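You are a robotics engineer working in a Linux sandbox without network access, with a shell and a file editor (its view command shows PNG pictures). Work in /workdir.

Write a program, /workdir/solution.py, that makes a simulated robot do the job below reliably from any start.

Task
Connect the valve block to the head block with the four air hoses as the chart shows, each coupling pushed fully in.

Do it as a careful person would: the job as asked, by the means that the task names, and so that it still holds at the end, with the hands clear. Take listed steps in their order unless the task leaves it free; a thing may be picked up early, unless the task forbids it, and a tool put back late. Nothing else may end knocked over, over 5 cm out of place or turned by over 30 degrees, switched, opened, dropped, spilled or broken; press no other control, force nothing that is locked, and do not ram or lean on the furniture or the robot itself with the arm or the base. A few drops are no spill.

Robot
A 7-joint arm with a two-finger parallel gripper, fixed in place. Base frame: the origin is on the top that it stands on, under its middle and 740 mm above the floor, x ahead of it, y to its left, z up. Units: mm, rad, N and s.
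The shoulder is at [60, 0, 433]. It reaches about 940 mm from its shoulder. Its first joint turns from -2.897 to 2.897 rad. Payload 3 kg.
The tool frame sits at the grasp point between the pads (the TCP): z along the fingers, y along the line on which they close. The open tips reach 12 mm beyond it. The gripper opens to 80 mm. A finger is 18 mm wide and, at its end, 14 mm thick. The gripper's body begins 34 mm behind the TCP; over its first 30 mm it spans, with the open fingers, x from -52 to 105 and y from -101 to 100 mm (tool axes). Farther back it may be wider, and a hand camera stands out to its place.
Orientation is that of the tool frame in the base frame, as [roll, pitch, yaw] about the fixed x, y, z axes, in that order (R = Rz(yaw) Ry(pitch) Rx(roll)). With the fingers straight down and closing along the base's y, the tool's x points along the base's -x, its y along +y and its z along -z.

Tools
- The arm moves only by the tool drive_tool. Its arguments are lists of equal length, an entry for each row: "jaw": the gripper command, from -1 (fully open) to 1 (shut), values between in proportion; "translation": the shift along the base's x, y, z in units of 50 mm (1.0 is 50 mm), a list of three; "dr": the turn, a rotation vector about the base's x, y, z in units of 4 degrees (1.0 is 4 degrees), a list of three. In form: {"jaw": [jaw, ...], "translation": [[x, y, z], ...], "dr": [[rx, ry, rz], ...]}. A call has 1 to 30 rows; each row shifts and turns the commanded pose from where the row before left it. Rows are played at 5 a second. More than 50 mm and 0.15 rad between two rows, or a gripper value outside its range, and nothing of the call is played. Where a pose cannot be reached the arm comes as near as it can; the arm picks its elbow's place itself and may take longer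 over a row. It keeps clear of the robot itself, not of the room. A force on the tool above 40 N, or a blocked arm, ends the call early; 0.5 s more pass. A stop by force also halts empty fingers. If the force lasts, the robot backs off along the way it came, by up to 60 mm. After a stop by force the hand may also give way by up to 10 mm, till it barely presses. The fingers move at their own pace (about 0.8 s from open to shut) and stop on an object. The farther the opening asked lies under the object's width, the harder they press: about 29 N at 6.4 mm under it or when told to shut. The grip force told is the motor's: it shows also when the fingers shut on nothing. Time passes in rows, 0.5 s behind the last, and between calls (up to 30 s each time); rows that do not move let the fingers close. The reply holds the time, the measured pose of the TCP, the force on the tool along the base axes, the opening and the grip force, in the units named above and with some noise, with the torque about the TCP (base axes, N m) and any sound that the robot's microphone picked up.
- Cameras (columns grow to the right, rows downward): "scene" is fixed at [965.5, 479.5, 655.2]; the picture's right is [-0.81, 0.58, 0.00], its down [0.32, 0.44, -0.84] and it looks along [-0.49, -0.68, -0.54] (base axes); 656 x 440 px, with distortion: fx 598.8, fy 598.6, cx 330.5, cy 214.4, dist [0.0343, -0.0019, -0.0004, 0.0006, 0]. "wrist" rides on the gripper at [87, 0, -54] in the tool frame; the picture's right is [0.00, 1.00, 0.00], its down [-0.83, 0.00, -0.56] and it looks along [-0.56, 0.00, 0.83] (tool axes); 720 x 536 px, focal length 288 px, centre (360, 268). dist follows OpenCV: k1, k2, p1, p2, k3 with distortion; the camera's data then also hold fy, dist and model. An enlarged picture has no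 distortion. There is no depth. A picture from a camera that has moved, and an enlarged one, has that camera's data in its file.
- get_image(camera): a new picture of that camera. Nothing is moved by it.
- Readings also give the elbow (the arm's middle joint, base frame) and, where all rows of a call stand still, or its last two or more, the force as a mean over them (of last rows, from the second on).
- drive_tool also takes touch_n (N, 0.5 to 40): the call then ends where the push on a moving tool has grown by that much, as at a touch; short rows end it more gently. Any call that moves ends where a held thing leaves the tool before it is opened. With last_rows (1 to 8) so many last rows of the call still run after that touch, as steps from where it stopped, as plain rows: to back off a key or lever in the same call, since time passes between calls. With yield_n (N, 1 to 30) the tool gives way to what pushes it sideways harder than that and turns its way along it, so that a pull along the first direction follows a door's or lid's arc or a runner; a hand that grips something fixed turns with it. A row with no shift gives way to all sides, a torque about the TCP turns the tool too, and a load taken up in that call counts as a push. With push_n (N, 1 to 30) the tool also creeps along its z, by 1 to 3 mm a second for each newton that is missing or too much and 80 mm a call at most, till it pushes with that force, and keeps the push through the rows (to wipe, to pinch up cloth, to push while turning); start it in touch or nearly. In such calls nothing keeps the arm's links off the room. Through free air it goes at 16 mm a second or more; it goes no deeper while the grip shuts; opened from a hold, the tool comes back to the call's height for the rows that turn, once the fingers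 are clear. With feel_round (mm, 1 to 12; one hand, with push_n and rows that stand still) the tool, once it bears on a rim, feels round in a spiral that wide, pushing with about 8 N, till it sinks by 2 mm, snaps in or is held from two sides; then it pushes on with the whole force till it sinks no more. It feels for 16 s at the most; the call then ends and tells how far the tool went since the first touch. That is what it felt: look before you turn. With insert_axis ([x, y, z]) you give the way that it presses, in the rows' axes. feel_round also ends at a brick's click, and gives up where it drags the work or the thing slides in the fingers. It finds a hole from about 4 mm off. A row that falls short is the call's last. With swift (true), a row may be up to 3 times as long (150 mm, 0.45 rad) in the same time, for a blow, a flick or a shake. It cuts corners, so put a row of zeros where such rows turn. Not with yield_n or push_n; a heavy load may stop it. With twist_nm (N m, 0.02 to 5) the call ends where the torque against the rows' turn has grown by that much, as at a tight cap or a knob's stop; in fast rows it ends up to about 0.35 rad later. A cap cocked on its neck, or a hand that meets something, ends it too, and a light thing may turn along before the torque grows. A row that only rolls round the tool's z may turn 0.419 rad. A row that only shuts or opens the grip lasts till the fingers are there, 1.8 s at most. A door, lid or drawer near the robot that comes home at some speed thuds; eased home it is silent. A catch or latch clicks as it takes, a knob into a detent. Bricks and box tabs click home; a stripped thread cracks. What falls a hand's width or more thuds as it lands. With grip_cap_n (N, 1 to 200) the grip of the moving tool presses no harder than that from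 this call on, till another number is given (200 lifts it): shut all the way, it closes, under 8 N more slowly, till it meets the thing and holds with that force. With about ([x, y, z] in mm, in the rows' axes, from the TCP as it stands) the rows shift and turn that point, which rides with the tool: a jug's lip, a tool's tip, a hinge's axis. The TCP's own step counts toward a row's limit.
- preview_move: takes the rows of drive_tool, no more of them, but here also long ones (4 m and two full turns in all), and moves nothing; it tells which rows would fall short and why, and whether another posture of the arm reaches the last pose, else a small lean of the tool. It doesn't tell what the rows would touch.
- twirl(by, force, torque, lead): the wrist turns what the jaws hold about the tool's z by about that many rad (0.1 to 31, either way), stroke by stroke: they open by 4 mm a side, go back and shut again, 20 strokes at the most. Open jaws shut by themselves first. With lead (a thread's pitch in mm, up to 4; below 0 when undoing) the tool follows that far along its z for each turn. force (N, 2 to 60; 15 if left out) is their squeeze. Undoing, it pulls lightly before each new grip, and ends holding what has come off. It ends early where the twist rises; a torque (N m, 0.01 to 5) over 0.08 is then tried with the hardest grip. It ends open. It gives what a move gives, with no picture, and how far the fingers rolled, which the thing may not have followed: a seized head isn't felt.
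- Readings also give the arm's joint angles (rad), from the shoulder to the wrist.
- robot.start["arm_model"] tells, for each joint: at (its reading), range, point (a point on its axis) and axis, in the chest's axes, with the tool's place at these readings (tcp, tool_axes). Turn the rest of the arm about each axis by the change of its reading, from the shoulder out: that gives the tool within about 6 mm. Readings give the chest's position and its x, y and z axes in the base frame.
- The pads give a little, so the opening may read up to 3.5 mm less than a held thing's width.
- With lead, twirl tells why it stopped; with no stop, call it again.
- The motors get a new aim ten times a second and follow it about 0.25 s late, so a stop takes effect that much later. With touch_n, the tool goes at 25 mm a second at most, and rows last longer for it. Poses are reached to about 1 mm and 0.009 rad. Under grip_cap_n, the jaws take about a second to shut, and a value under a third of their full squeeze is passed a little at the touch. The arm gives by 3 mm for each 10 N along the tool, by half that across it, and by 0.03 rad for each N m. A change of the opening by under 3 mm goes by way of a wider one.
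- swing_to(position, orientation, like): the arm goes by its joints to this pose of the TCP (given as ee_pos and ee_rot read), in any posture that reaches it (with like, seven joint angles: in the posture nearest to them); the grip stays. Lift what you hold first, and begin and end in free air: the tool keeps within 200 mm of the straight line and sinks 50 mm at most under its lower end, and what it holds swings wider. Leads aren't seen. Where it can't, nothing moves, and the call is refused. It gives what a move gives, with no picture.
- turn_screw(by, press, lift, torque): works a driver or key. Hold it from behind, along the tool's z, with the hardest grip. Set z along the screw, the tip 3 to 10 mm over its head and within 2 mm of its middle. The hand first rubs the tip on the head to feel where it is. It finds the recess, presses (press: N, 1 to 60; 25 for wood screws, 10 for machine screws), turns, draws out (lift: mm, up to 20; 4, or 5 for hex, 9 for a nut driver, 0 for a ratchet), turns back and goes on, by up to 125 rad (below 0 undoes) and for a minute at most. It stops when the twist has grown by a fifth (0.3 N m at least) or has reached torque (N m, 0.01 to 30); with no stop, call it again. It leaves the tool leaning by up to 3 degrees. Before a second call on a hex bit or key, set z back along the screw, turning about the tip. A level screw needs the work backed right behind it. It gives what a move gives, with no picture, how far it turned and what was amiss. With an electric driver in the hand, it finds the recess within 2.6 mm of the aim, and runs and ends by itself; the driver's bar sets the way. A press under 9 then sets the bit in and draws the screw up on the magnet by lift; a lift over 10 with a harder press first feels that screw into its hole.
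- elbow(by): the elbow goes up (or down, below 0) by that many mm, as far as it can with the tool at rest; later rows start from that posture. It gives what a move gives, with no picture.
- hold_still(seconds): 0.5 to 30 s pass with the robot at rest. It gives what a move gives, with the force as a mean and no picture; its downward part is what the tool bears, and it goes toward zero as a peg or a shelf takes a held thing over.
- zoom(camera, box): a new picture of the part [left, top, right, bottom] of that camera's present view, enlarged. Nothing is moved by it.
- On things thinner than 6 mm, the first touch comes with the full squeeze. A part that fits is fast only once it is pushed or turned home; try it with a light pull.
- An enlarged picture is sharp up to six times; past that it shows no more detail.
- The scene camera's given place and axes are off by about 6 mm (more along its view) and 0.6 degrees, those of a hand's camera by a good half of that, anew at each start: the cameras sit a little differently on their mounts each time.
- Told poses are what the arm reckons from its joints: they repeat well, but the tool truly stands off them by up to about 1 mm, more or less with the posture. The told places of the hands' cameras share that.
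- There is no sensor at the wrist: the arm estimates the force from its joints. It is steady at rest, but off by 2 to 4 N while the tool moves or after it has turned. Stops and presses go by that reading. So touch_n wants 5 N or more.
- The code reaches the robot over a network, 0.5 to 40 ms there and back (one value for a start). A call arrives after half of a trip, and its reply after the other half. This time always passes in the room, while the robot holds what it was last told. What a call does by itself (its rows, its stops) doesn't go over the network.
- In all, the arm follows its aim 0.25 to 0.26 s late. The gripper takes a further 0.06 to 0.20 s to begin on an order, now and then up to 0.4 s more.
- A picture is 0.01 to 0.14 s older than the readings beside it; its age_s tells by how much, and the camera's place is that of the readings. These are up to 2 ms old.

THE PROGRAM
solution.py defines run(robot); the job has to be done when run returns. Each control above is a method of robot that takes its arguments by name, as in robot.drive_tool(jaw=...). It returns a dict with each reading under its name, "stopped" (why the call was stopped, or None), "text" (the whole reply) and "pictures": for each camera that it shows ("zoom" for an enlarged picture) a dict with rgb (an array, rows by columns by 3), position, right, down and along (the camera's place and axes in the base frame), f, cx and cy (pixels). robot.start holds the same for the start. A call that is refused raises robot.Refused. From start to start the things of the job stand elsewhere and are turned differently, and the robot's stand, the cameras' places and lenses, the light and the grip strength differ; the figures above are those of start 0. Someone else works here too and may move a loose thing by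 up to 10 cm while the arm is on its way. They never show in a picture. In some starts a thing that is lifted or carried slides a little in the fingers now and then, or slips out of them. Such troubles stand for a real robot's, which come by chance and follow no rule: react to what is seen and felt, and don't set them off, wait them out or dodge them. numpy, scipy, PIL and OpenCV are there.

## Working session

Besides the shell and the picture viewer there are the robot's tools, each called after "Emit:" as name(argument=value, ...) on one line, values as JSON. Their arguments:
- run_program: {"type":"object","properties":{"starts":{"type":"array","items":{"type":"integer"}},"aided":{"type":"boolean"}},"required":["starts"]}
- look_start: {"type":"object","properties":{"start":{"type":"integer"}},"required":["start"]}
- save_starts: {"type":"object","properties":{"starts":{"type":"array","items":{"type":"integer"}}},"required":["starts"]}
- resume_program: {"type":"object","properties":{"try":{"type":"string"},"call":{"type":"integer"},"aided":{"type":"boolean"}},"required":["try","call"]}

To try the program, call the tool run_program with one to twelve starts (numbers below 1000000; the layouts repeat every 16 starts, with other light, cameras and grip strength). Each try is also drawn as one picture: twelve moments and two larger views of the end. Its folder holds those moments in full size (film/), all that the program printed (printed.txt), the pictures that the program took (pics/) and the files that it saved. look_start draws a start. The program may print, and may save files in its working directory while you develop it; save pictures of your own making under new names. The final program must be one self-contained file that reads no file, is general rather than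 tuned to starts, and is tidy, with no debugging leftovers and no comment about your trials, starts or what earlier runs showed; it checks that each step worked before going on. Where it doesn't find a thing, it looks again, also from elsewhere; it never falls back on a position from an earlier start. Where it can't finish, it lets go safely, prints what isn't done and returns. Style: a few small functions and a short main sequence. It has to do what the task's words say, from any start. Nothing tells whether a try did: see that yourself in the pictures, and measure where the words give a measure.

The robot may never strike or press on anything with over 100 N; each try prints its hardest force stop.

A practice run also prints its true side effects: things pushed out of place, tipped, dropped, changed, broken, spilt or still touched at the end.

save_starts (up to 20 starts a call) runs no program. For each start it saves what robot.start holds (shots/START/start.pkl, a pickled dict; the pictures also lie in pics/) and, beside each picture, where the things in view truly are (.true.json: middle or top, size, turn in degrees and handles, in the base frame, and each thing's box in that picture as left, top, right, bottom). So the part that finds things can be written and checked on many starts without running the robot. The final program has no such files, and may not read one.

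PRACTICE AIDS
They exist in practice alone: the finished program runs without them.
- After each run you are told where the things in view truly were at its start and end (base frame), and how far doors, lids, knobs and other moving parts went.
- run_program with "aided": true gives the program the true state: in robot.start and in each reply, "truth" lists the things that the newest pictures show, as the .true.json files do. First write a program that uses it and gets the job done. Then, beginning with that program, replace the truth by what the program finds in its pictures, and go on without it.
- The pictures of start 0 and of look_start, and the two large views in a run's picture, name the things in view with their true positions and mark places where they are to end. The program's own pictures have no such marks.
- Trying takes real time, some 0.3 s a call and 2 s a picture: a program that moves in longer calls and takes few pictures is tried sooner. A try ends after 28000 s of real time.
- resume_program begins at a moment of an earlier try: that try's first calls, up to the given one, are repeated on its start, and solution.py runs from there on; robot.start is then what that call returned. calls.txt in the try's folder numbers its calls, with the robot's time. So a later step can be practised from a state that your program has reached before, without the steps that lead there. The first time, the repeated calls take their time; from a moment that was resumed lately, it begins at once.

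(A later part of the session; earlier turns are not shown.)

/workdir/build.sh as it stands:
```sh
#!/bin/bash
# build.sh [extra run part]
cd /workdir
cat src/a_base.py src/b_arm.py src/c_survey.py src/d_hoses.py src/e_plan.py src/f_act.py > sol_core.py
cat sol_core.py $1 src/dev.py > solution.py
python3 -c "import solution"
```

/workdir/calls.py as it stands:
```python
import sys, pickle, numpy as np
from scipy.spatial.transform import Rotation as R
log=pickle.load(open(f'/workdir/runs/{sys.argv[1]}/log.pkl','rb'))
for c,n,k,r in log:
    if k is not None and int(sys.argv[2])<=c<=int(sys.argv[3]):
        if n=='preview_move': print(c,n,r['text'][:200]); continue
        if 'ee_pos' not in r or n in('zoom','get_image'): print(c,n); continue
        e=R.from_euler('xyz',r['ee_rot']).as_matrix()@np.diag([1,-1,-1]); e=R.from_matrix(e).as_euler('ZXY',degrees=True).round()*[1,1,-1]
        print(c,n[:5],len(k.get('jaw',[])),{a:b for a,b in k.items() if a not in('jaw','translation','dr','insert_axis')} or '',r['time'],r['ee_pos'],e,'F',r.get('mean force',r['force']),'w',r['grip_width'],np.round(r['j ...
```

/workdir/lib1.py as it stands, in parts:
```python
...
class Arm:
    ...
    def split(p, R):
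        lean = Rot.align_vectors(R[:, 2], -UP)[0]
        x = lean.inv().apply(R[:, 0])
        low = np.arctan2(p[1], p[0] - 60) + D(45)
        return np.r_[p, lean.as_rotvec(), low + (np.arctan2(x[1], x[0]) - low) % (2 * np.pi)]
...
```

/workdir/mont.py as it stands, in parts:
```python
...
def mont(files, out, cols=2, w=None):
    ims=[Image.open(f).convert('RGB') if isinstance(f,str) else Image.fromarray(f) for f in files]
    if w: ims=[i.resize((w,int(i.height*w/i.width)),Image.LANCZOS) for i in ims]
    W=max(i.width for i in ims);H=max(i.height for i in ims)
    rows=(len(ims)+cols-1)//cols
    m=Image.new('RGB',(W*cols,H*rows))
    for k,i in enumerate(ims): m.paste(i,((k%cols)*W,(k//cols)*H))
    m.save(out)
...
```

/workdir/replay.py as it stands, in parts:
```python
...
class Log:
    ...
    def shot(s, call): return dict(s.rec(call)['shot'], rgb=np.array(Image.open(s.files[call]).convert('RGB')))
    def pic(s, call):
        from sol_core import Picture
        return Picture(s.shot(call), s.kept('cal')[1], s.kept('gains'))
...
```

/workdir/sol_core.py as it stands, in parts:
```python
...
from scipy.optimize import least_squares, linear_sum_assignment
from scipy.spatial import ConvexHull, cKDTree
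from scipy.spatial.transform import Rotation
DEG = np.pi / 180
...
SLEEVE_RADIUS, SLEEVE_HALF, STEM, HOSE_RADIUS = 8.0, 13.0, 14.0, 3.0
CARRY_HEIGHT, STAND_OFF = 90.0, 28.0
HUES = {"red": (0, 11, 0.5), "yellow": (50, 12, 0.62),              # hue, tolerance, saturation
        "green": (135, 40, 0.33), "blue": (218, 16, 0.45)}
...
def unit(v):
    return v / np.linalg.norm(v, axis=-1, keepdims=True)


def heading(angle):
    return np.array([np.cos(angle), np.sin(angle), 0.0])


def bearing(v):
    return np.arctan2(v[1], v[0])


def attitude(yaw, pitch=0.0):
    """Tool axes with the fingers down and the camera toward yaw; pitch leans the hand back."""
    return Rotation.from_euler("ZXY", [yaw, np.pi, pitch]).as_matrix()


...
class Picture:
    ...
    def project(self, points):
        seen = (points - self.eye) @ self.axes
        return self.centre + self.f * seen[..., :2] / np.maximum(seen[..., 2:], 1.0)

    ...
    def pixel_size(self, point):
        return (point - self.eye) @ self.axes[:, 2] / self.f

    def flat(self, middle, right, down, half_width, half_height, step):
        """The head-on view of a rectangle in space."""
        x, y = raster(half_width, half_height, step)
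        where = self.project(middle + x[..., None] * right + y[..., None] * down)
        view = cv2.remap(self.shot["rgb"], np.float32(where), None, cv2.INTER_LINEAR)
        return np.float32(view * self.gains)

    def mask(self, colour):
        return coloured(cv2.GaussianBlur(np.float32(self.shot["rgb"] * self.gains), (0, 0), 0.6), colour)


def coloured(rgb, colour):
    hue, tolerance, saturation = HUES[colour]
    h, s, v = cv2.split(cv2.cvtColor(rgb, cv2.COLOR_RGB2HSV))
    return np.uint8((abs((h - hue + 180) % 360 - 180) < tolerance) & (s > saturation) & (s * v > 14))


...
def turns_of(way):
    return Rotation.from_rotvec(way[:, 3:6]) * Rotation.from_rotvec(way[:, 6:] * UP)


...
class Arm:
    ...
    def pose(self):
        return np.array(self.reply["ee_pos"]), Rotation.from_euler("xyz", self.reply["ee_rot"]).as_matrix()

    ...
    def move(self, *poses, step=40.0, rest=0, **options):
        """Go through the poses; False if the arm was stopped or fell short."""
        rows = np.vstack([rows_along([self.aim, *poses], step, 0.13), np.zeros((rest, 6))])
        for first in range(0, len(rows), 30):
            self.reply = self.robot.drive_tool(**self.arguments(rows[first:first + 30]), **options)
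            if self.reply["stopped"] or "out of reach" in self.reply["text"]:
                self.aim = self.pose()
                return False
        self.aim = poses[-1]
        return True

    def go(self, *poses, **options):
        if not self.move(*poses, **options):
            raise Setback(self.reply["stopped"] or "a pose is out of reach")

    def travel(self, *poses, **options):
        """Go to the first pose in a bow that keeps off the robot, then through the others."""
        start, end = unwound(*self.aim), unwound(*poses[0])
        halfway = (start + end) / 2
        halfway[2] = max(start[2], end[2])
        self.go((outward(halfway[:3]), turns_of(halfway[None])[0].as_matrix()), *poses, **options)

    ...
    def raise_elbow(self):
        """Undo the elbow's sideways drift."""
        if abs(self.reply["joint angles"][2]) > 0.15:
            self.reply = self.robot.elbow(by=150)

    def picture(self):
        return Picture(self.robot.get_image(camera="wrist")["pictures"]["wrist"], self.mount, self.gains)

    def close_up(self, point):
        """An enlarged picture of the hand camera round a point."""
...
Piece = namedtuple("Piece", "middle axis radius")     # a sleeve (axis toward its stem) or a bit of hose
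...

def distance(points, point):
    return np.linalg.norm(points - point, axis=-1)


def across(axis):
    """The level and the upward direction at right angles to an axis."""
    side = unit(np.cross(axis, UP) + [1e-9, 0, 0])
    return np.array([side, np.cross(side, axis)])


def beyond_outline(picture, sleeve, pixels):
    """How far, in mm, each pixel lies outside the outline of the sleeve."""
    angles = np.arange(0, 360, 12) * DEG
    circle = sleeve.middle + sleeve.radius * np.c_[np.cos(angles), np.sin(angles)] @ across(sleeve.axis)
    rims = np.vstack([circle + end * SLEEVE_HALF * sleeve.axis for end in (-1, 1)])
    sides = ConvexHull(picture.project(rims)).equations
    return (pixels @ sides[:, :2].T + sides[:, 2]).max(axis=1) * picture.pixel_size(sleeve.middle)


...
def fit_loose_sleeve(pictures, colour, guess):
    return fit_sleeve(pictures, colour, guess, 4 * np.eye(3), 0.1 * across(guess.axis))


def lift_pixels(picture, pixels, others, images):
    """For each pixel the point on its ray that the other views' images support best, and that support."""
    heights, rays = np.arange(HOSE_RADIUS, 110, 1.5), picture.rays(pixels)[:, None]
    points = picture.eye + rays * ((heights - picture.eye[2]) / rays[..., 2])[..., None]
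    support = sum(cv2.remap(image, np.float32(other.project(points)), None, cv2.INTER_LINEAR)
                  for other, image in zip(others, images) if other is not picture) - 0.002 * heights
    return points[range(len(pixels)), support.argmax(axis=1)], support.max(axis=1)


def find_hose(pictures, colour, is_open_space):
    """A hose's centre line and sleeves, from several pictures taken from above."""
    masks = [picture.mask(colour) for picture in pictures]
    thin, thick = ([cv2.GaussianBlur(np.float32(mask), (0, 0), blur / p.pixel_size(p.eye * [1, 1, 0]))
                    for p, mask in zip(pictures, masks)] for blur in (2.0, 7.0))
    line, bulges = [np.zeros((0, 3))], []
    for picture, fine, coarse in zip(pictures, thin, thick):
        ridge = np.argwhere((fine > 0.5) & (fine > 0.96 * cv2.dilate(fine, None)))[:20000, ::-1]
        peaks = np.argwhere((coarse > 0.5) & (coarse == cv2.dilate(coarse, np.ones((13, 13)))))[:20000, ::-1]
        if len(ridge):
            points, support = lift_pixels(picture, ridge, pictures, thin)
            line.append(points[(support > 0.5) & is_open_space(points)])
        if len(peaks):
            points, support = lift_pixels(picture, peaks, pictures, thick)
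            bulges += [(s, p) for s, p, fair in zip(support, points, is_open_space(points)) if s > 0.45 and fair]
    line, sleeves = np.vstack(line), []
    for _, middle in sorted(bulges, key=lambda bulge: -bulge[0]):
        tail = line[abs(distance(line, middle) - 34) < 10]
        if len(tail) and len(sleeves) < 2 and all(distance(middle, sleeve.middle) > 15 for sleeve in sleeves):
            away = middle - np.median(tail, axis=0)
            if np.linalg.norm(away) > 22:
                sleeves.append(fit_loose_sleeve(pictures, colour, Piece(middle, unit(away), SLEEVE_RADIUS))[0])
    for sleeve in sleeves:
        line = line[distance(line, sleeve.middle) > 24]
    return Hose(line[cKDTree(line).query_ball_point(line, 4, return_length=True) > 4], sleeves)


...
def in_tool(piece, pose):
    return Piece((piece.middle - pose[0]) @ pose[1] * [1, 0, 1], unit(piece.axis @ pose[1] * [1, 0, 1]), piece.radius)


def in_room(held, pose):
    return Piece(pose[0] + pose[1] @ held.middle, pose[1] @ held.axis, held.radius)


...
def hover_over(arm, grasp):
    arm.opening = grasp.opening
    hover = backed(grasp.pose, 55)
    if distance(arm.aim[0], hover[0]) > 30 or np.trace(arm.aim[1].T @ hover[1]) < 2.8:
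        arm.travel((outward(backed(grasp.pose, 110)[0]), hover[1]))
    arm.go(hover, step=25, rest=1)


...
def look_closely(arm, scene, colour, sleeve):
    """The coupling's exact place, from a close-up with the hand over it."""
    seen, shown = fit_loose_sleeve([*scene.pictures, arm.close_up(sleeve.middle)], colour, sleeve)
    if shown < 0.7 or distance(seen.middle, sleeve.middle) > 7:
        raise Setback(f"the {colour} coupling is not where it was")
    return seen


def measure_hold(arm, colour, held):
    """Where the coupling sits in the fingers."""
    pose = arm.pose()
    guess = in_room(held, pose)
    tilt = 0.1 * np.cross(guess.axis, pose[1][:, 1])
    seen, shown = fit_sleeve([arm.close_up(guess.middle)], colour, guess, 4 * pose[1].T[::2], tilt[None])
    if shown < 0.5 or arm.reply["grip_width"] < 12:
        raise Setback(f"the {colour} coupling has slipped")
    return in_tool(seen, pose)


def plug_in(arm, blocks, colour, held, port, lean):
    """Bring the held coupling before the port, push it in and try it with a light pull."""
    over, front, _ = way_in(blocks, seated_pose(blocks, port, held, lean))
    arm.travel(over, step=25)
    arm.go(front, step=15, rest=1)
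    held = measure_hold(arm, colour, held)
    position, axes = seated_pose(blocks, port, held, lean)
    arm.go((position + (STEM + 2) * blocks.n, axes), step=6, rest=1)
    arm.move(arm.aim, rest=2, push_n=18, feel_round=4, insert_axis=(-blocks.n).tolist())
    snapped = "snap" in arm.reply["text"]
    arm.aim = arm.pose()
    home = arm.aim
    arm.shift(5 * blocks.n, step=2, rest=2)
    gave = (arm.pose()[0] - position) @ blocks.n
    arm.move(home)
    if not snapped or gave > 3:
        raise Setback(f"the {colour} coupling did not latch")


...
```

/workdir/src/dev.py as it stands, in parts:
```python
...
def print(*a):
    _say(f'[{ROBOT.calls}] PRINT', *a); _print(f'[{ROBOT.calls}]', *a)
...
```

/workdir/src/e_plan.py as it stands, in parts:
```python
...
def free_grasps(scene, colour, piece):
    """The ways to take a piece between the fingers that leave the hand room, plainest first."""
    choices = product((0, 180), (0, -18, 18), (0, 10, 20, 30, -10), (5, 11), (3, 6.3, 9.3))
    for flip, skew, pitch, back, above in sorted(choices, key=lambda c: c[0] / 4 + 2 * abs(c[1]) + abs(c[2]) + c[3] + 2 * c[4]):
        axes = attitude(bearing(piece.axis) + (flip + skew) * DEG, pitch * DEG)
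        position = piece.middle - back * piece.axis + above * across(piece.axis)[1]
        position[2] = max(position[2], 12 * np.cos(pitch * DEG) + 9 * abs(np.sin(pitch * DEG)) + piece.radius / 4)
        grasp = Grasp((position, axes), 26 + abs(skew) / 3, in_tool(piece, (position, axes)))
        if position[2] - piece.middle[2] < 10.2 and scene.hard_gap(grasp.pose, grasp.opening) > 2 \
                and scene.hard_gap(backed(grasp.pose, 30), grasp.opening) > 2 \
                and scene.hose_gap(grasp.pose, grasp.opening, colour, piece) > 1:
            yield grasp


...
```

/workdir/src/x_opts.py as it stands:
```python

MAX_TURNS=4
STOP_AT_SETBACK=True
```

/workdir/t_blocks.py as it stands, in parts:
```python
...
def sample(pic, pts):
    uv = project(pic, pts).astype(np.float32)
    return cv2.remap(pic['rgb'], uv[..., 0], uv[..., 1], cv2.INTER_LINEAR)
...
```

View /workdir/runs/009_start7/film.png

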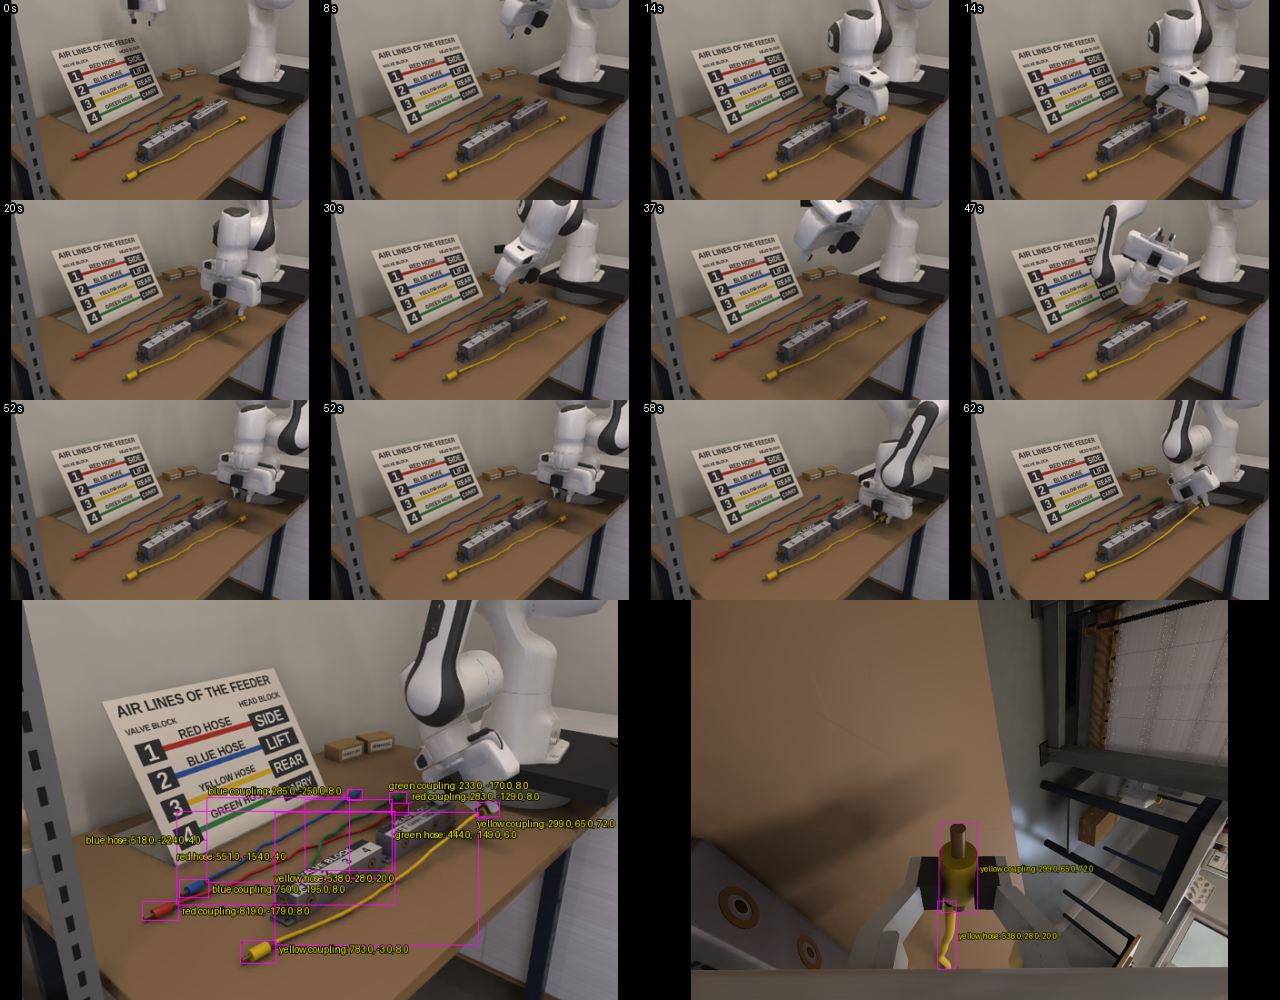

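```bash
cd /workdir && python3 - <<'E'
b=open('src/b_arm.py').read()
b=b.replace("turns_of(halfway[None])[0].as_matrix())","turns_of(halfway[None])[0].as_matrix() @ attitude(0))")
b=b.replace('''        self.aim = poses[-1]
        return True
''','''        self.aim = poses[-1]
        return True

    def settle(self, pose, step):
        """Go to a pose in free air and take out what the arm misses it by."""
        for _ in range(3):
            self.go(pose, step=step, rest=1)
            self.aim = self.pose()
            if distance(self.aim[0], pose[0]) < 0.7:
                break
''')
b=b.replace('''            self.reply = self.robot.elbow(by=150)
''','''            self.reply = self.robot.elbow(by=150)
            self.aim = self.pose()
''')
open('src/b_arm.py','w').write(b)
d=open('src/d_hoses.py').read()
dist='''def distance(points, point):
    return np.linalg.norm(points - point, axis=-1)


'''
d=d.replace(dist,''); open('src/d_hoses.py','w').write(d)
a=open('src/a_base.py').read(); a=a.replace('def heading(',dist+'def heading('); open('src/a_base.py','w').write(a)
f=open('src/f_act.py').read()
f=f.replace("arm.go(hover, step=25, rest=1)","arm.settle(hover, 25)")
f=f.replace("arm.go((position + (STEM + 2) * blocks.n, axes), step=6, rest=1)","arm.settle((position + (STEM + 3) * blocks.n, axes), 6)")
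open('src/f_act.py','w').write(f)
E
./build.sh src/x_opts.py
cat > t_zoom.py <<'E'
import sys
from sol_core import *
from replay import Log
from mont import mont
ims=[]
for a in sys.argv[3:]:
    run,call,col=a.split(':'); p=Log(run).pic(int(call)); im=np.uint8((p.shot['rgb']*p.gains).clip(0,255)).copy()
    if col in HUES: cv2.drawContours(im,cv2.findContours(p.mask(col),cv2.RETR_LIST,cv2.CHAIN_APPROX_NONE)[0],-1,(255,255,255),1)
    ims.append(im)
mont(ims,'v/m.png',int(sys.argv[1]),int(sys.argv[2]))
E
python3 t_zoom.py 3 480 009_start0:42:yellow 009_start7:38:yellow 009_start11:39:yellow; python3 calls.py 009_start11 41 44
```

```text
41 drive 2  56.4 [282.1, -15.5, 66.6] [175.   0.  -0.] F [0.2, 0.1, -0.4] w 25.5 
42 drive 10 {'touch_n': 12} 59.1 [282.5, -15.6, 12.5] [175.   0.  -0.] F [0.8, 0.5, 0.5] w 25.5 
43 drive 1  59.8 [282.0, -15.7, 13.5] [175.  -0.   0.] F [0.88, 2.34, 7.38] w 14.5 
44 drive 4  61.2 [283.7, -13.3, 68.5] [175.   0.   0.] F [1.0, 0.7, -1.4] w 14.2 
```

View /workdir/v/m.png

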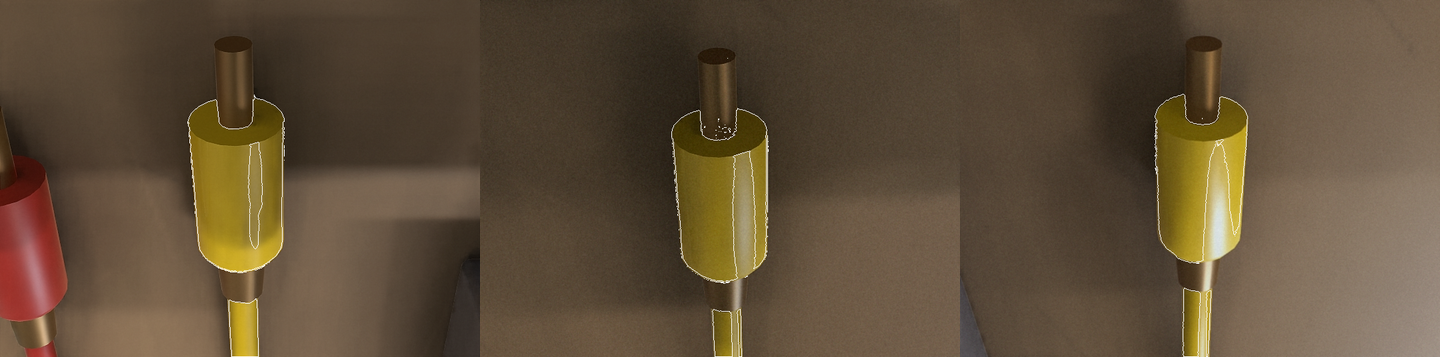

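```bash
cd /workdir && sed -i 's|+ piece.radius / 4)|+ 1 + piece.radius / 7)|; s|piece.middle\[2\] < 10.2|piece.middle[2] < 10.6|' src/e_plan.py && ./build.sh src/x_opts.py
```

```text
(no output)
```

Emit:
run_program(starts=[0,7,11], aided=true)

```text
start 0: the program ran to its end; ended at 150 s after 99 calls; force stops 0; side effects: none; picture: runs/010_start0/film.png
truly, at the start (base frame, mm): red hose middle [468.0, -189.0, 4.0]; red coupling middle [736.0, -179.0, 8.0], turned 92.0 degrees; red coupling middle [199.0, -196.0, 8.0], turned 92.0 degrees; blue hose middle [540.0, -284.0, 4.0]; blue coupling middle [774.0, -296.0, 8.0], turned 87.0 degrees; blue coupling middle [307.0, -269.0, 8.0], turned 87.0 degrees; yellow hose middle [435.0, -147.0, 4.0]; yellow coupling middle [684.0, -139.0, 8.0], turned 92.0 degrees; yellow coupling middle [186.0, -155.0, 8.0], turned 92.0 degrees; green hose middle [418.0, -231.0, 4.0]; green coupling middle [632.0, -229.0, 8.0], turned 90.0 degrees; green coupling middle [204.0, -229.0, 8.0], turned 90.0 degrees
truly, at the end (base frame, mm): red hose middle [469.0, -195.0, 4.0]; red coupling middle [738.0, -204.0, 8.0], turned 86.0 degrees; red coupling middle [200.0, -196.0, 8.0], turned 92.0 degrees; blue hose middle [540.0, -284.0, 4.0]; blue coupling middle [774.0, -296.0, 8.0], turned 87.0 degrees; blue coupling middle [307.0, -269.0, 8.0], turned 87.0 degrees; yellow hose middle [520.0, -106.0, 29.0]; yellow coupling middle [748.0, -187.0, 8.0], turned -104.0 degrees; yellow coupling middle [346.0, 44.0, 9.0], turned -152.0 degrees; green hose middle [418.0, -231.0, 4.0]; green coupling middle [632.0, -229.0, 8.0], turned 90.0 degrees; green coupling middle [204.0, -229.0, 8.0], turned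 90.0 degrees; hose chart middle [377.0, -429.0, 133.0], turned -174.0 degrees
[99] Not done: {0: 'red', 6: 'red', 1: 'blue', 4: 'blue', 2: 'yellow', 7: 'yellow', 3: 'green', 5: 'green'}

start 7: the program ran to its end; ended at 69 s after 51 calls; force stops 0; side effects: yellow hose b is still touched; picture: runs/010_start7/film.png
truly, at the start (base frame, mm): red hose middle [551.0, -154.0, 4.0]; red coupling middle [819.0, -179.0, 8.0], turned 87.0 degrees; red coupling middle [283.0, -129.0, 8.0], turned 90.0 degrees; blue hose middle [518.0, -224.0, 4.0]; blue coupling middle [750.0, -195.0, 8.0], turned 97.0 degrees; blue coupling middle [285.0, -250.0, 8.0], turned 97.0 degrees; yellow hose middle [534.0, 32.0, 4.0]; yellow coupling middle [781.0, 1.0, 8.0], turned 83.0 degrees; yellow coupling middle [287.0, 62.0, 8.0], turned 83.0 degrees; green hose middle [444.0, -149.0, 6.0]; green coupling middle [642.0, -78.0, 8.0], turned 117.0 degrees; green coupling middle [233.0, -170.0, 8.0], turned 88.0 degrees; hose chart middle [524.0, -390.0, 133.0], turned -175.0 degrees
truly, at the end (base frame, mm): red hose middle [551.0, -154.0, 4.0]; red coupling middle [819.0, -179.0, 8.0], turned 87.0 degrees; red coupling middle [283.0, -129.0, 8.0], turned 90.0 degrees; blue hose middle [518.0, -224.0, 4.0]; blue coupling middle [750.0, -195.0, 8.0], turned 97.0 degrees; blue coupling middle [285.0, -250.0, 8.0], turned 97.0 degrees; yellow hose middle [452.0, 116.0, 12.0]; yellow coupling middle [681.0, 71.0, 8.0], turned 66.0 degrees; yellow coupling middle [288.0, 5.0, 29.0], turned 180.0 degrees; green hose middle [444.0, -149.0, 6.0]; green coupling middle [233.0, -170.0, 8.0], turned 88.0 degrees
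[51] Trying again: the yellow coupling did not latch

start 11: the program ran to its end; ended at 66 s after 50 calls; force stops 0; side effects: yellow hose b is still touched; picture: runs/010_start11/film.png
truly, at the start (base frame, mm): red hose middle [564.0, -156.0, 4.0]; red coupling middle [833.0, -132.0, 8.0], turned 97.0 degrees; red coupling middle [296.0, -174.0, 8.0], turned 96.0 degrees; blue hose middle [439.0, -232.0, 5.0]; blue coupling middle [667.0, -283.0, 8.0], turned 75.0 degrees; blue coupling middle [210.0, -180.0, 8.0], turned 75.0 degrees; yellow hose middle [526.0, -38.0, 4.0]; yellow coupling middle [773.0, -64.0, 8.0], turned 84.0 degrees; yellow coupling middle [278.0, -12.0, 8.0], turned 84.0 degrees; green hose middle [586.0, -269.0, 4.0]; green coupling middle [794.0, -219.0, 8.0], turned 102.0 degrees; green coupling middle [377.0, -316.0, 8.0], turned 103.0 degrees; hose chart middle [520.0, -457.0, 133.0], turned 177.0 degrees
truly, at the end (base frame, mm): red hose middle [564.0, -156.0, 4.0]; red coupling middle [833.0, -132.0, 8.0], turned 97.0 degrees; red coupling middle [296.0, -174.0, 8.0], turned 96.0 degrees; blue hose middle [439.0, -232.0, 5.0]; blue coupling middle [667.0, -283.0, 8.0], turned 75.0 degrees; blue coupling middle [210.0, -180.0, 8.0], turned 75.0 degrees; yellow hose middle [454.0, 57.0, 10.0]; yellow coupling middle [680.0, 2.0, 8.0], turned 64.0 degrees; yellow coupling middle [288.0, -46.0, 28.0], turned 180.0 degrees; green hose middle [586.0, -269.0, 4.0]; green coupling middle [794.0, -219.0, 8.0], turned 102.0 degrees; green coupling middle [377.0, -316.0, 8.0], turned 103.0 degrees
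[50] Trying again: the yellow coupling did not latch
```

```bash
cd /workdir && for s in 0 7 11; do tail -n +4 runs/010_start$s/dev.txt | cut -c1-230; echo; done
```

```text
[36] look_over: r [306 -92   8] h2 p-3, [-230 -109    9] h184 p-9 | y [-244  -67    8] h179 p-3, [253 -52   8] h2 p-4 | g [-225 -142    8] h181 p-5, [ 201 -142    9] h3 p7 | b [-122 -182    8] h177 p-2, [ 344 -210    7] h356 p-1
[36] grasp_for_port: yellow 7 none
[37] clearing_move: [-197.  -66.   13.] by [180. 160.   0.]
   [47 drive_tool] heard: thud
   [53 elbow] out of reach, approached as far as the arm can: row 1
[53] look_over: r [-229 -109    8] h183 p-1, [ 308 -118    6] h356 p0 | y [-142  129    9] h153 p-1, [286 -88   7] h348 p-4 | g [ 201 -142    7] h0 p-2, [-226 -142    6] h180 p-2 | b [-122 -182    8] h173 p8, [ 344 -211    5] h357
[53] grasp_for_port: yellow 7 none
[54] clearing_move: [-101.  106.   13.] by [60.  0.  0.]
   [70 elbow] out of reach, approached as far as the arm can: row 1
[70] look_over: r [ 308 -118    7] h358 p-0, [-229 -109    8] h183 p-6 | y [314 -90   7] h356 p4, [-82 135   6] h112 p-9 | g [-226 -142    7] h181 p-5, [ 201 -142    9] h3 p9 | b [-122 -183    7] h178 p-1, [ 344 -210    7] h356 p0
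[70] grasp_for_port: yellow 7 none
[71] clearing_move: [-65.  86.  13.] by [ 20. -20.   0.]
   [88 elbow] out of reach, approached as far as the arm can: row 1
[88] look_over: r [ 309 -118    7] h356 p-4, [-229 -109    8] h183 p-4 | y [ 340 -100    5] h357 p4, [-62 111   9] h107 p-3 | g [-226 -142    7] h182 p-6, [ 201 -142    8] h359 p-3 | b [ 344 -210    6] h358 p0, [-122 -182    8] h1
[88] grasp_for_port: yellow 7 none
[89] clearing_move: [-49.  63.  14.] by [-20.  20.   0.]
[99] PRINT Not done: {0: 'red', 6: 'red', 1: 'blue', 4: 'blue', 2: 'yellow', 7: 'yellow', 3: 'green', 5: 'green'}

[38] look_closely: [-193   99    9] h174 p-2 err [-0.6  1.2  1. ] 1 tilt 90
[39] grasp_for_port: yellow 7 [4.9 5.1] 1.8 open 26.0
[47] measure_hold: [0.2 6.6] -8.2 truth [5.7 0.4 6. ] tilt 92
   [49 drive_tool] the tool went since the first touch: [-0.1, -7.8, 2.1]; stopped in row 3: it sank and bears again, or is held from two sides; the commanded pose is now the measured one
[51] PRINT Trying again: the yellow coupling did not latch

[35] grasp_for_port: yellow 7 [4.8 4.6] 3.9 open 26.0
[38] look_closely: [-202   75    9] h175 p-7 err [-0.3 -0.2  1.3] 1 tilt 90
[39] grasp_for_port: yellow 7 [4.6 4.7] 7.3 open 26.0
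[46] measure_hold: [5.2 6.9] -5.8 truth [5.9 0.5 6.2] tilt 97
   [48 drive_tool] the tool went since the first touch: [0.1, -7.4, 0.3]; stopped in row 3: it sank and bears again, or is held from two sides; the commanded pose is now the measured one
[50] PRINT Trying again: the yellow coupling did not latch
```

```bash
cd /workdir && head -3 runs/010_start0/dev.txt; python3 calls.py 010_start0 23 31 | cut -c1-260; python3 calls.py 010_start0 40 48;  python3 calls.py 010_start7 46 51; python3 calls.py 010_start11 47 50; python3 t_zoom.py 2 600 010_start7:47:yellow 010_start11:46:yellow
```

```text
[15] fit_ports: [430.3 -86. ] -0.05 [-0.5 -1.3 -6.5] [-0.    0.26  0.61]
[27] least_lean: 7 12
   [36 elbow] out of reach, approached as far as the arm can: row 1
23 preview_move every row is in reach
24 preview_move every row is in reach
25 preview_move would fall short: row 3, 4, 5 (row 3: the arm would meet the robot's body; short by 34.0 mm and 0.14 rad; no clear posture reaches the last pose from here; it does with the tool turned by [0.0, 0.262,
26 preview_move would fall short: row 3, 4, 5 (row 3: the arm would meet the robot's body; short by 16.0 mm and 0.07 rad; no clear posture reaches the last pose from here; it does with the tool turned by [-0.192, 0.1
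27 preview_move every row is in reach
28 preview_move every row is in reach
29 preview_move every row is in reach
30 drive 6  34.9 [404.5, 5.3, 328.7] [-90.   0.  34.] F [0.3, 1.9, -1.2] w 80.0 
31 get_image
40 drive 10 {'touch_n': 12} 50.5 [233.0, -151.8, 13.6] [-176.   -0.   -0.] F [0.6, -2.3, -1.5] w 25.6 
41 drive 1  51.4 [233.0, -151.8, 13.5] [-176.   -0.   -0.] F [0.37, -2.41, -1.34] w 5.1 
42 drive 4  52.7 [233.2, -151.3, 68.6] [-176.   -0.   -0.] F [-1.7, -1.0, -2.5] w 5.4 
43 drive 17  56.6 [412.9, 8.5, 68.8] [-176.   -0.   -0.] F [-3.0, -1.2, -2.8] w 5.4 
44 drive 9 {'touch_n': 8} 59.2 [412.7, 8.2, 16.5] [-176.   -0.   -0.] F [0.5, 1.3, 1.2] w 5.4 
45 drive 1  60.1 [412.7, 8.2, 16.5] [-176.   -0.   -0.] F [1.07, 1.46, 1.23] w 28.5 
46 drive 4  61.4 [412.5, 8.2, 76.9] [-176.   -0.   -0.] F [2.6, 1.6, -0.9] w 28.5 
47 drive 14  64.7 [361.7, 21.0, 330.3] [-90.  -0.  34.] F [1.0, 2.8, 1.7] w 28.5 
48 get_image
46 drive 5  60.1 [288.4, 30.9, 30.8] [-90.   0.   2.] F [-1.2, -1.6, -0.2] w 14.6 
47 zoom
48 drive 4  61.7 [288.1, 15.4, 32.5] [-90.   0.  -8.] F [-1.9, 2.4, 0.4] w 14.7 
49 drive 3 {'push_n': 18, 'feel_round': 4} 66.7 [288.0, 7.4, 34.4] [-90.   0.  -8.] F [-1.53, 8.92, -0.29] w 14.7 
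50 drive 5  68.2 [288.2, 12.1, 34.7] [-90.   0.  -8.] F [-0.83, -5.57, -0.9] w 14.7 
51 drive 1  68.9 [287.8, 9.8, 34.6] [-89.   0.  -9.] F [0.6, 4.7, -1.6] w 14.7 
47 drive 4  60.4 [288.2, -30.8, 33.5] [-90.   0.  -6.] F [1.3, 0.0, -1.9] w 14.5 
48 drive 3 {'push_n': 18, 'feel_round': 4} 63.7 [288.4, -43.4, 33.8] [-90.  -0.  -6.] F [0.05, 7.74, -0.79] w 14.5 
49 drive 5  65.2 [288.3, -39.6, 34.0] [-90.  -0.  -6.] F [1.5, -5.89, -1.82] w 14.5 
50 drive 1  66.0 [288.7, -41.5, 33.6] [-90.  -0.  -7.] F [-1.3, 4.4, -0.7] w 14.5 
```

View /workdir/v/m.png

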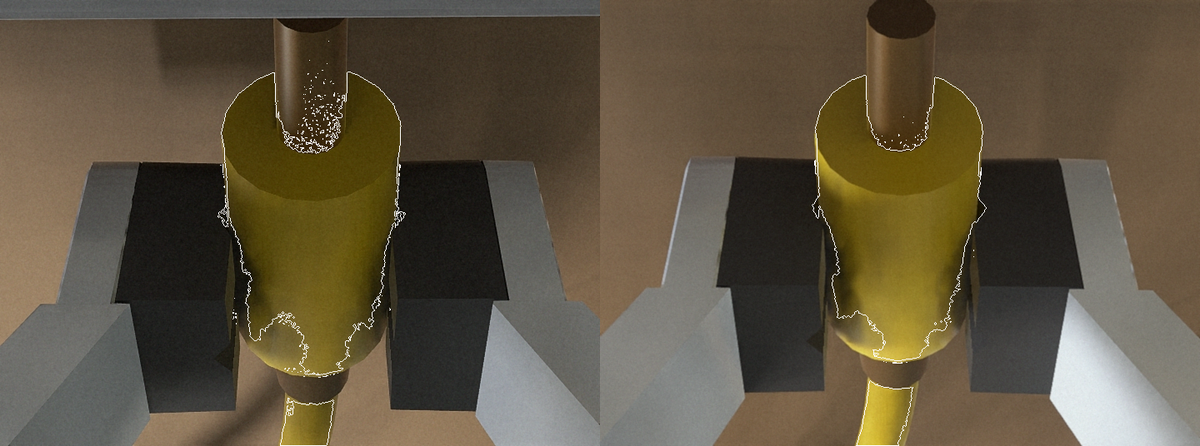

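```bash
cd /workdir && cp src/d_hoses.py v/d_hoses_maskfit.py && python3 - <<'E'
d=open('src/d_hoses.py').read()
old=d[d.index('def beyond_outline'):d.index('def lift_pixels')]
new='''def sample(image, pixels):
    return cv2.remap(image, np.float32(pixels), None, cv2.INTER_LINEAR)


def rim_contrast(picture, middles, axes, gap):
    """For each supposed coupling, how clearly the picture shows the rims of its sleeve and stem."""
    blur = max(0.6 * gap / picture.pixel_size(middles[0]), 1.0)
    image = cv2.GaussianBlur(np.sqrt(np.float32(picture.shot["rgb"])), (0, 0), blur)
    angles = np.arange(5, 360, 10) * DEG
    spokes = np.einsum("ak,knc->nac", np.c_[np.cos(angles), np.sin(angles)], across(axes))
    total = 0
    for along, radius in RIMS:
        centres = (middles + along * axes)[:, None]
        sight = picture.eye - centres - radius * spokes
        visible = ((sight * spokes).sum(axis=2) > 0) | (along * (sight * axes[:, None]).sum(axis=2) > 0)
        inner, outer = (sample(image, picture.project(centres + r * spokes)) for r in (radius - gap, radius + gap))
        total += (np.log1p(distance(inner, outer) / 0.5) * visible.mean(axis=0)).mean(axis=1) * np.sqrt(radius)
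    return total


def fit_sleeve(picture, colour, guess, shifts, tilts):
    """The coupling in a close-up, or None. It may be off the guess by about each of the shifts and tilts."""
    count, chance = len(shifts) + len(tilts), np.random.default_rng(0)
    best = chance.normal(size=(100, count))
    for gap in np.geomspace(1.5, 0.12, 12):
        tries = chance.multivariate_normal(best.mean(axis=0), 2 * np.cov(best.T), 1000)
        middles, axes = guess.middle + tries[:, :len(shifts)] @ shifts, unit(guess.axis + tries[:, len(shifts):] @ tilts)
        ranks = np.argsort(0.02 * (tries ** 2).sum(axis=1) - rim_contrast(picture, middles, axes, gap))[:50]
        best = tries[ranks]
    sleeve = Piece(middles[ranks].mean(axis=0), unit(axes[ranks].mean(axis=0)), guess.radius)
    skin = picture.flat(sleeve.middle, across(sleeve.axis)[0], sleeve.axis, 6, SLEEVE_HALF, 0.5)
    return sleeve if coloured(skin, colour).mean() > 0.4 else None


'''
d=d.replace(old,new)
d=d.replace("sleeves.append(fit_loose_sleeve(pictures, colour, Piece(middle, unit(away), SLEEVE_RADIUS))[0])","sleeves.append(Piece(middle, unit(away), SLEEVE_RADIUS))")
d=d.replace("cv2.remap(image, np.float32(other.project(points)), None, cv2.INTER_LINEAR)\n                 ","sample(image, other.project(points))")
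open('src/d_hoses.py','w').write(d)
a=open('src/a_base.py').read()
a=a.replace("CARRY_HEIGHT, STAND_OFF = 90.0, 28.0","RIMS = ((-13, 7.95), (13, 7.95), (27, 3.0), (-25, 4.0))                # place along a coupling, radius\nCARRY_HEIGHT, STAND_OFF = 90.0, 38.0").replace("ConvexHull, ","")
open('src/a_base.py','w').write(a)
f=open('src/f_act.py').read()
f=f.replace('''    seen, shown = fit_loose_sleeve([*scene.pictures, arm.close_up(sleeve.middle)], colour, sleeve)
    if shown < 0.7 or distance(seen.middle, sleeve.middle) > 7:''','''    seen = fit_sleeve(arm.close_up(sleeve.middle), colour, sleeve, 2.5 * np.eye(3), 0.1 * across(sleeve.axis))
    if not seen:''')
f=f.replace('''    seen, shown = fit_sleeve([arm.close_up(guess.middle)], colour, guess, 4 * pose[1].T[::2], tilt[None])
    if shown < 0.5 or arm''','''    seen = fit_sleeve(arm.close_up(guess.middle + 6 * guess.axis), colour, guess, 3 * pose[1].T[::2], tilt[None])
    if not seen or arm''')
open('src/f_act.py','w').write(f)
E
./build.sh src/x_opts.py; python3 t_hoses.py
cat > t_fit.py <<'E'
import sys,time
from sol_core import *
from replay import Log
from mont import mont
ims=[]
for run in sys.argv[1:]:
    L=Log(run)
    for c,n,k,r in L.log:
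        if n!='zoom': continue
        prev=[x for x in L.log if x[0]<c and x[1]=='drive_tool'][-1][3]
        pose=np.array(prev['ee_pos']),Rotation.from_euler('xyz',prev['ee_rot']).as_matrix()
        T=min((t for t in r['truth'] if 'coupling' in t['name']),key=lambda t:distance(pose[0]+pose[1][:,2]*(5 if prev['grip_width']<20 else 60),t['centre'])); col=T['name'].split()[0]
        ax=heading((T['yaw']+90)*DEG); ax*=np.sign(ax@pose[1][:,0]); p=L.pic(c); out=[]
        rg=np.random.default_rng(c); t=time.time()
        for i in range(3):
            if prev['grip_width']<20:
                g=in_tool(Piece(T['centre']-ax+rg.normal(size=3)*3,unit(ax+rg.normal(size=3)*.1),8),pose); g=in_room(g,pose)
                s=fit_sleeve(p,col,g,3*pose[1].T[::2],0.1*np.cross(g.axis,pose[1][:,1])[None])
            else:
                g=Piece(T['centre']-ax+rg.normal(size=3)*2,unit(ax+rg.normal(size=3)*.08),8)
                s=fit_sleeve(p,col,g,2.5*np.eye(3),0.1*across(g.axis))
            out.append(f"{((s.middle+s.axis-T['centre'])@pose[1]).round(1)} {(bearing(s.axis)/DEG-T['yaw'])%180-90:.1f} {np.arcsin(s.axis[2])/DEG:.1f}" if s else 'None')
        print(run,c,col,'hand' if prev['grip_width']<20 else 'over',T['tilt'],' | '.join(out),round((time.time()-t)/3,2))
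        im=p.shot['rgb'].copy(); a=np.arange(0,360,10)*DEG
        for al,ra in RIMS if s else []:
            for q in p.project(s.middle+al*s.axis+ra*np.c_[np.cos(a),np.sin(a)]@across(s.axis)): cv2.circle(im,tuple(q.round().astype(int).tolist()),2,(0,255,255),-1)
        ims.append(im[:,160:560].copy())
mont(ims,'v/m.png',min(6,len(ims)),270)
E
python3 t_fit.py 009_start0 010_start7 010_start11
```

```text
4 [0.96 1.   1.04] 0.3 8 r[-3.8 -0.2 1.3]-1,7/0 r[2.1 0.6 -2. ]1,0/0 y[-2.8 0.6 0.9]-0,-2/0 y[4.1 -0.5 -5.3]1,-7/0 g[-4.  0.3 -0.6]0,-2/0 g[0.9 0.5 -1.7]-3,9/11 b[-3.8 -0.7 -0.6]0,-2/0 b[4.6 -1.1 -2. ]-1,0/0
6 [0.94 1.01 1.06] 0.3 8 r[-2.9 -1.2 -0.5]0,0/0 r[5.2 -1. -2.2]0,-7/0 y[-0.6 -0.1 -0.5]-1,0/0 y[2.6 -0.2 1. ]1,0/0 g[-2.6 -0.6 -0.4]-0,2/0 g[1.9 -0.4 1. ]0,0/0 b[2.7 -2. -0.6]-1,-4/-3 b[-0.4 0.9 2.7]-2,5/0
7 [0.98 1.01 1.02] 0.3 8 r[4.3 0.6 -0.5]-0,0/0 r[-0.6 0.6 4.1]-0,2/0 y[-5.4 1.1 2.5]-1,0/0 y[1.7 0.6 -0.3]2,5/0 g[-3.1 0.5 0.9]0,-2/0 g[1.6 1.4 -2. ]0,0/0 b[-2.1 0.3 0.9]-0,-2/0 b[3.6 1.7 1.1]1,2/0
9 [0.96 1.01 1.04] 0.3 8 r[-1.8 -2.7 1. ]-0,0/0 r[1.8 1.7 -0.5]0,0/0 y[-1.1 -0.9 1. ]-0,0/0 y[2.3 1.9 -1.8]1,5/0 g[1.8 0.4 -3.6]-2,-2/0 g[-3.1 -0.7 2.5]-1,-0/-2 b[-1.9 0.  1. ]-1,0/0 b[-66.9 -53.8 -5. ]-5,0/0
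11 [0.98 1.01 1.01] 0.3 8 r[-3.1 -1.1 -0.6]1,-2/0 r[3.4 0.5 -0.4]2,2/0 y[-1.8 0.6 -1.8]-1,5/0 y[3.4 -0.6 -2. ]1,0/0 g[-1.6 0.1 1.2]-2,5/0 g[4.9 -0.5 -3.6]-1,-2/0 b[2.8 -1.2 -0.6]1,-2/-3 b[-1.  1.5 2.7]-2,5/0
14 [0.96 0.99 1.05] 0.3 8 r[-0.4 -0.9 -2.2]-0,-5/1 r[-5.9 0.7 1.6]-1,2/4 y[-4.  2.2 1. ]-1,0/0 y[0. -0.3 -1.9]1,2/0 g[-4.5 1.2 2.5]1,0/0 g[-0.8 0.2 1. ]1,0/0 b[-0.7 0.8 1.1]1,2/0 b[-7.4 -0.5 -5.3]3,-9/0
15 [0.98 1.02 1.  ] 0.2 8 r[-3. -4.4 -1.5]-1,0/-1 r[2.8 1.7 -0.5]-0,0/0 y[-1.1 -0.6 1.2]-1,5/0 y[2.2 1.8 -0.3]0,5/0 g[1.8 -0. -0.1]8,-2/-3 g[-2.8 -1.7 0.2]4,5/3 b[2.5 2.5 -0.4]1,2/0 b[0.3 -0.6 -5.1]-2,-3/0
009_start0 42 yellow over 90 [-0.4  1.  -0.6] -0.2 0.0 | [-0.4  1.  -0.6] -0.2 0.0 | [-0.4  1.  -0.6] -0.2 0.0 0.29
010_start7 38 yellow over 90 [ 0.7  0.9 -1.1] -0.1 1.1 | [ 0.3  0.9 -0.2] -0.1 -0.0 | [ 0.3  0.9 -0.2] -0.1 -0.0 0.3
010_start7 47 yellow hand 92 [-4.1 -0.4  1.8] -0.1 0.9 | [-2.1 -0.4  0.1] -0.1 2.9 | [-0.2 -0.4 -3.7] -0.1 -1.7 0.32
010_start11 38 yellow over 90 [ 0.  -0.6 -1. ] -0.2 0.5 | [-0.4 -0.5 -0.1] 0.0 -0.1 | [-0.4 -0.5 -0.1] 0.0 -0.1 0.28
010_start11 46 yellow hand 97 [-0.2 -0.5  0.1] 0.3 6.7 | [-0.3 -0.5  0.1] 0.3 6.7 | [-0.2 -0.5  0.1] 0.3 6.7 0.31
```

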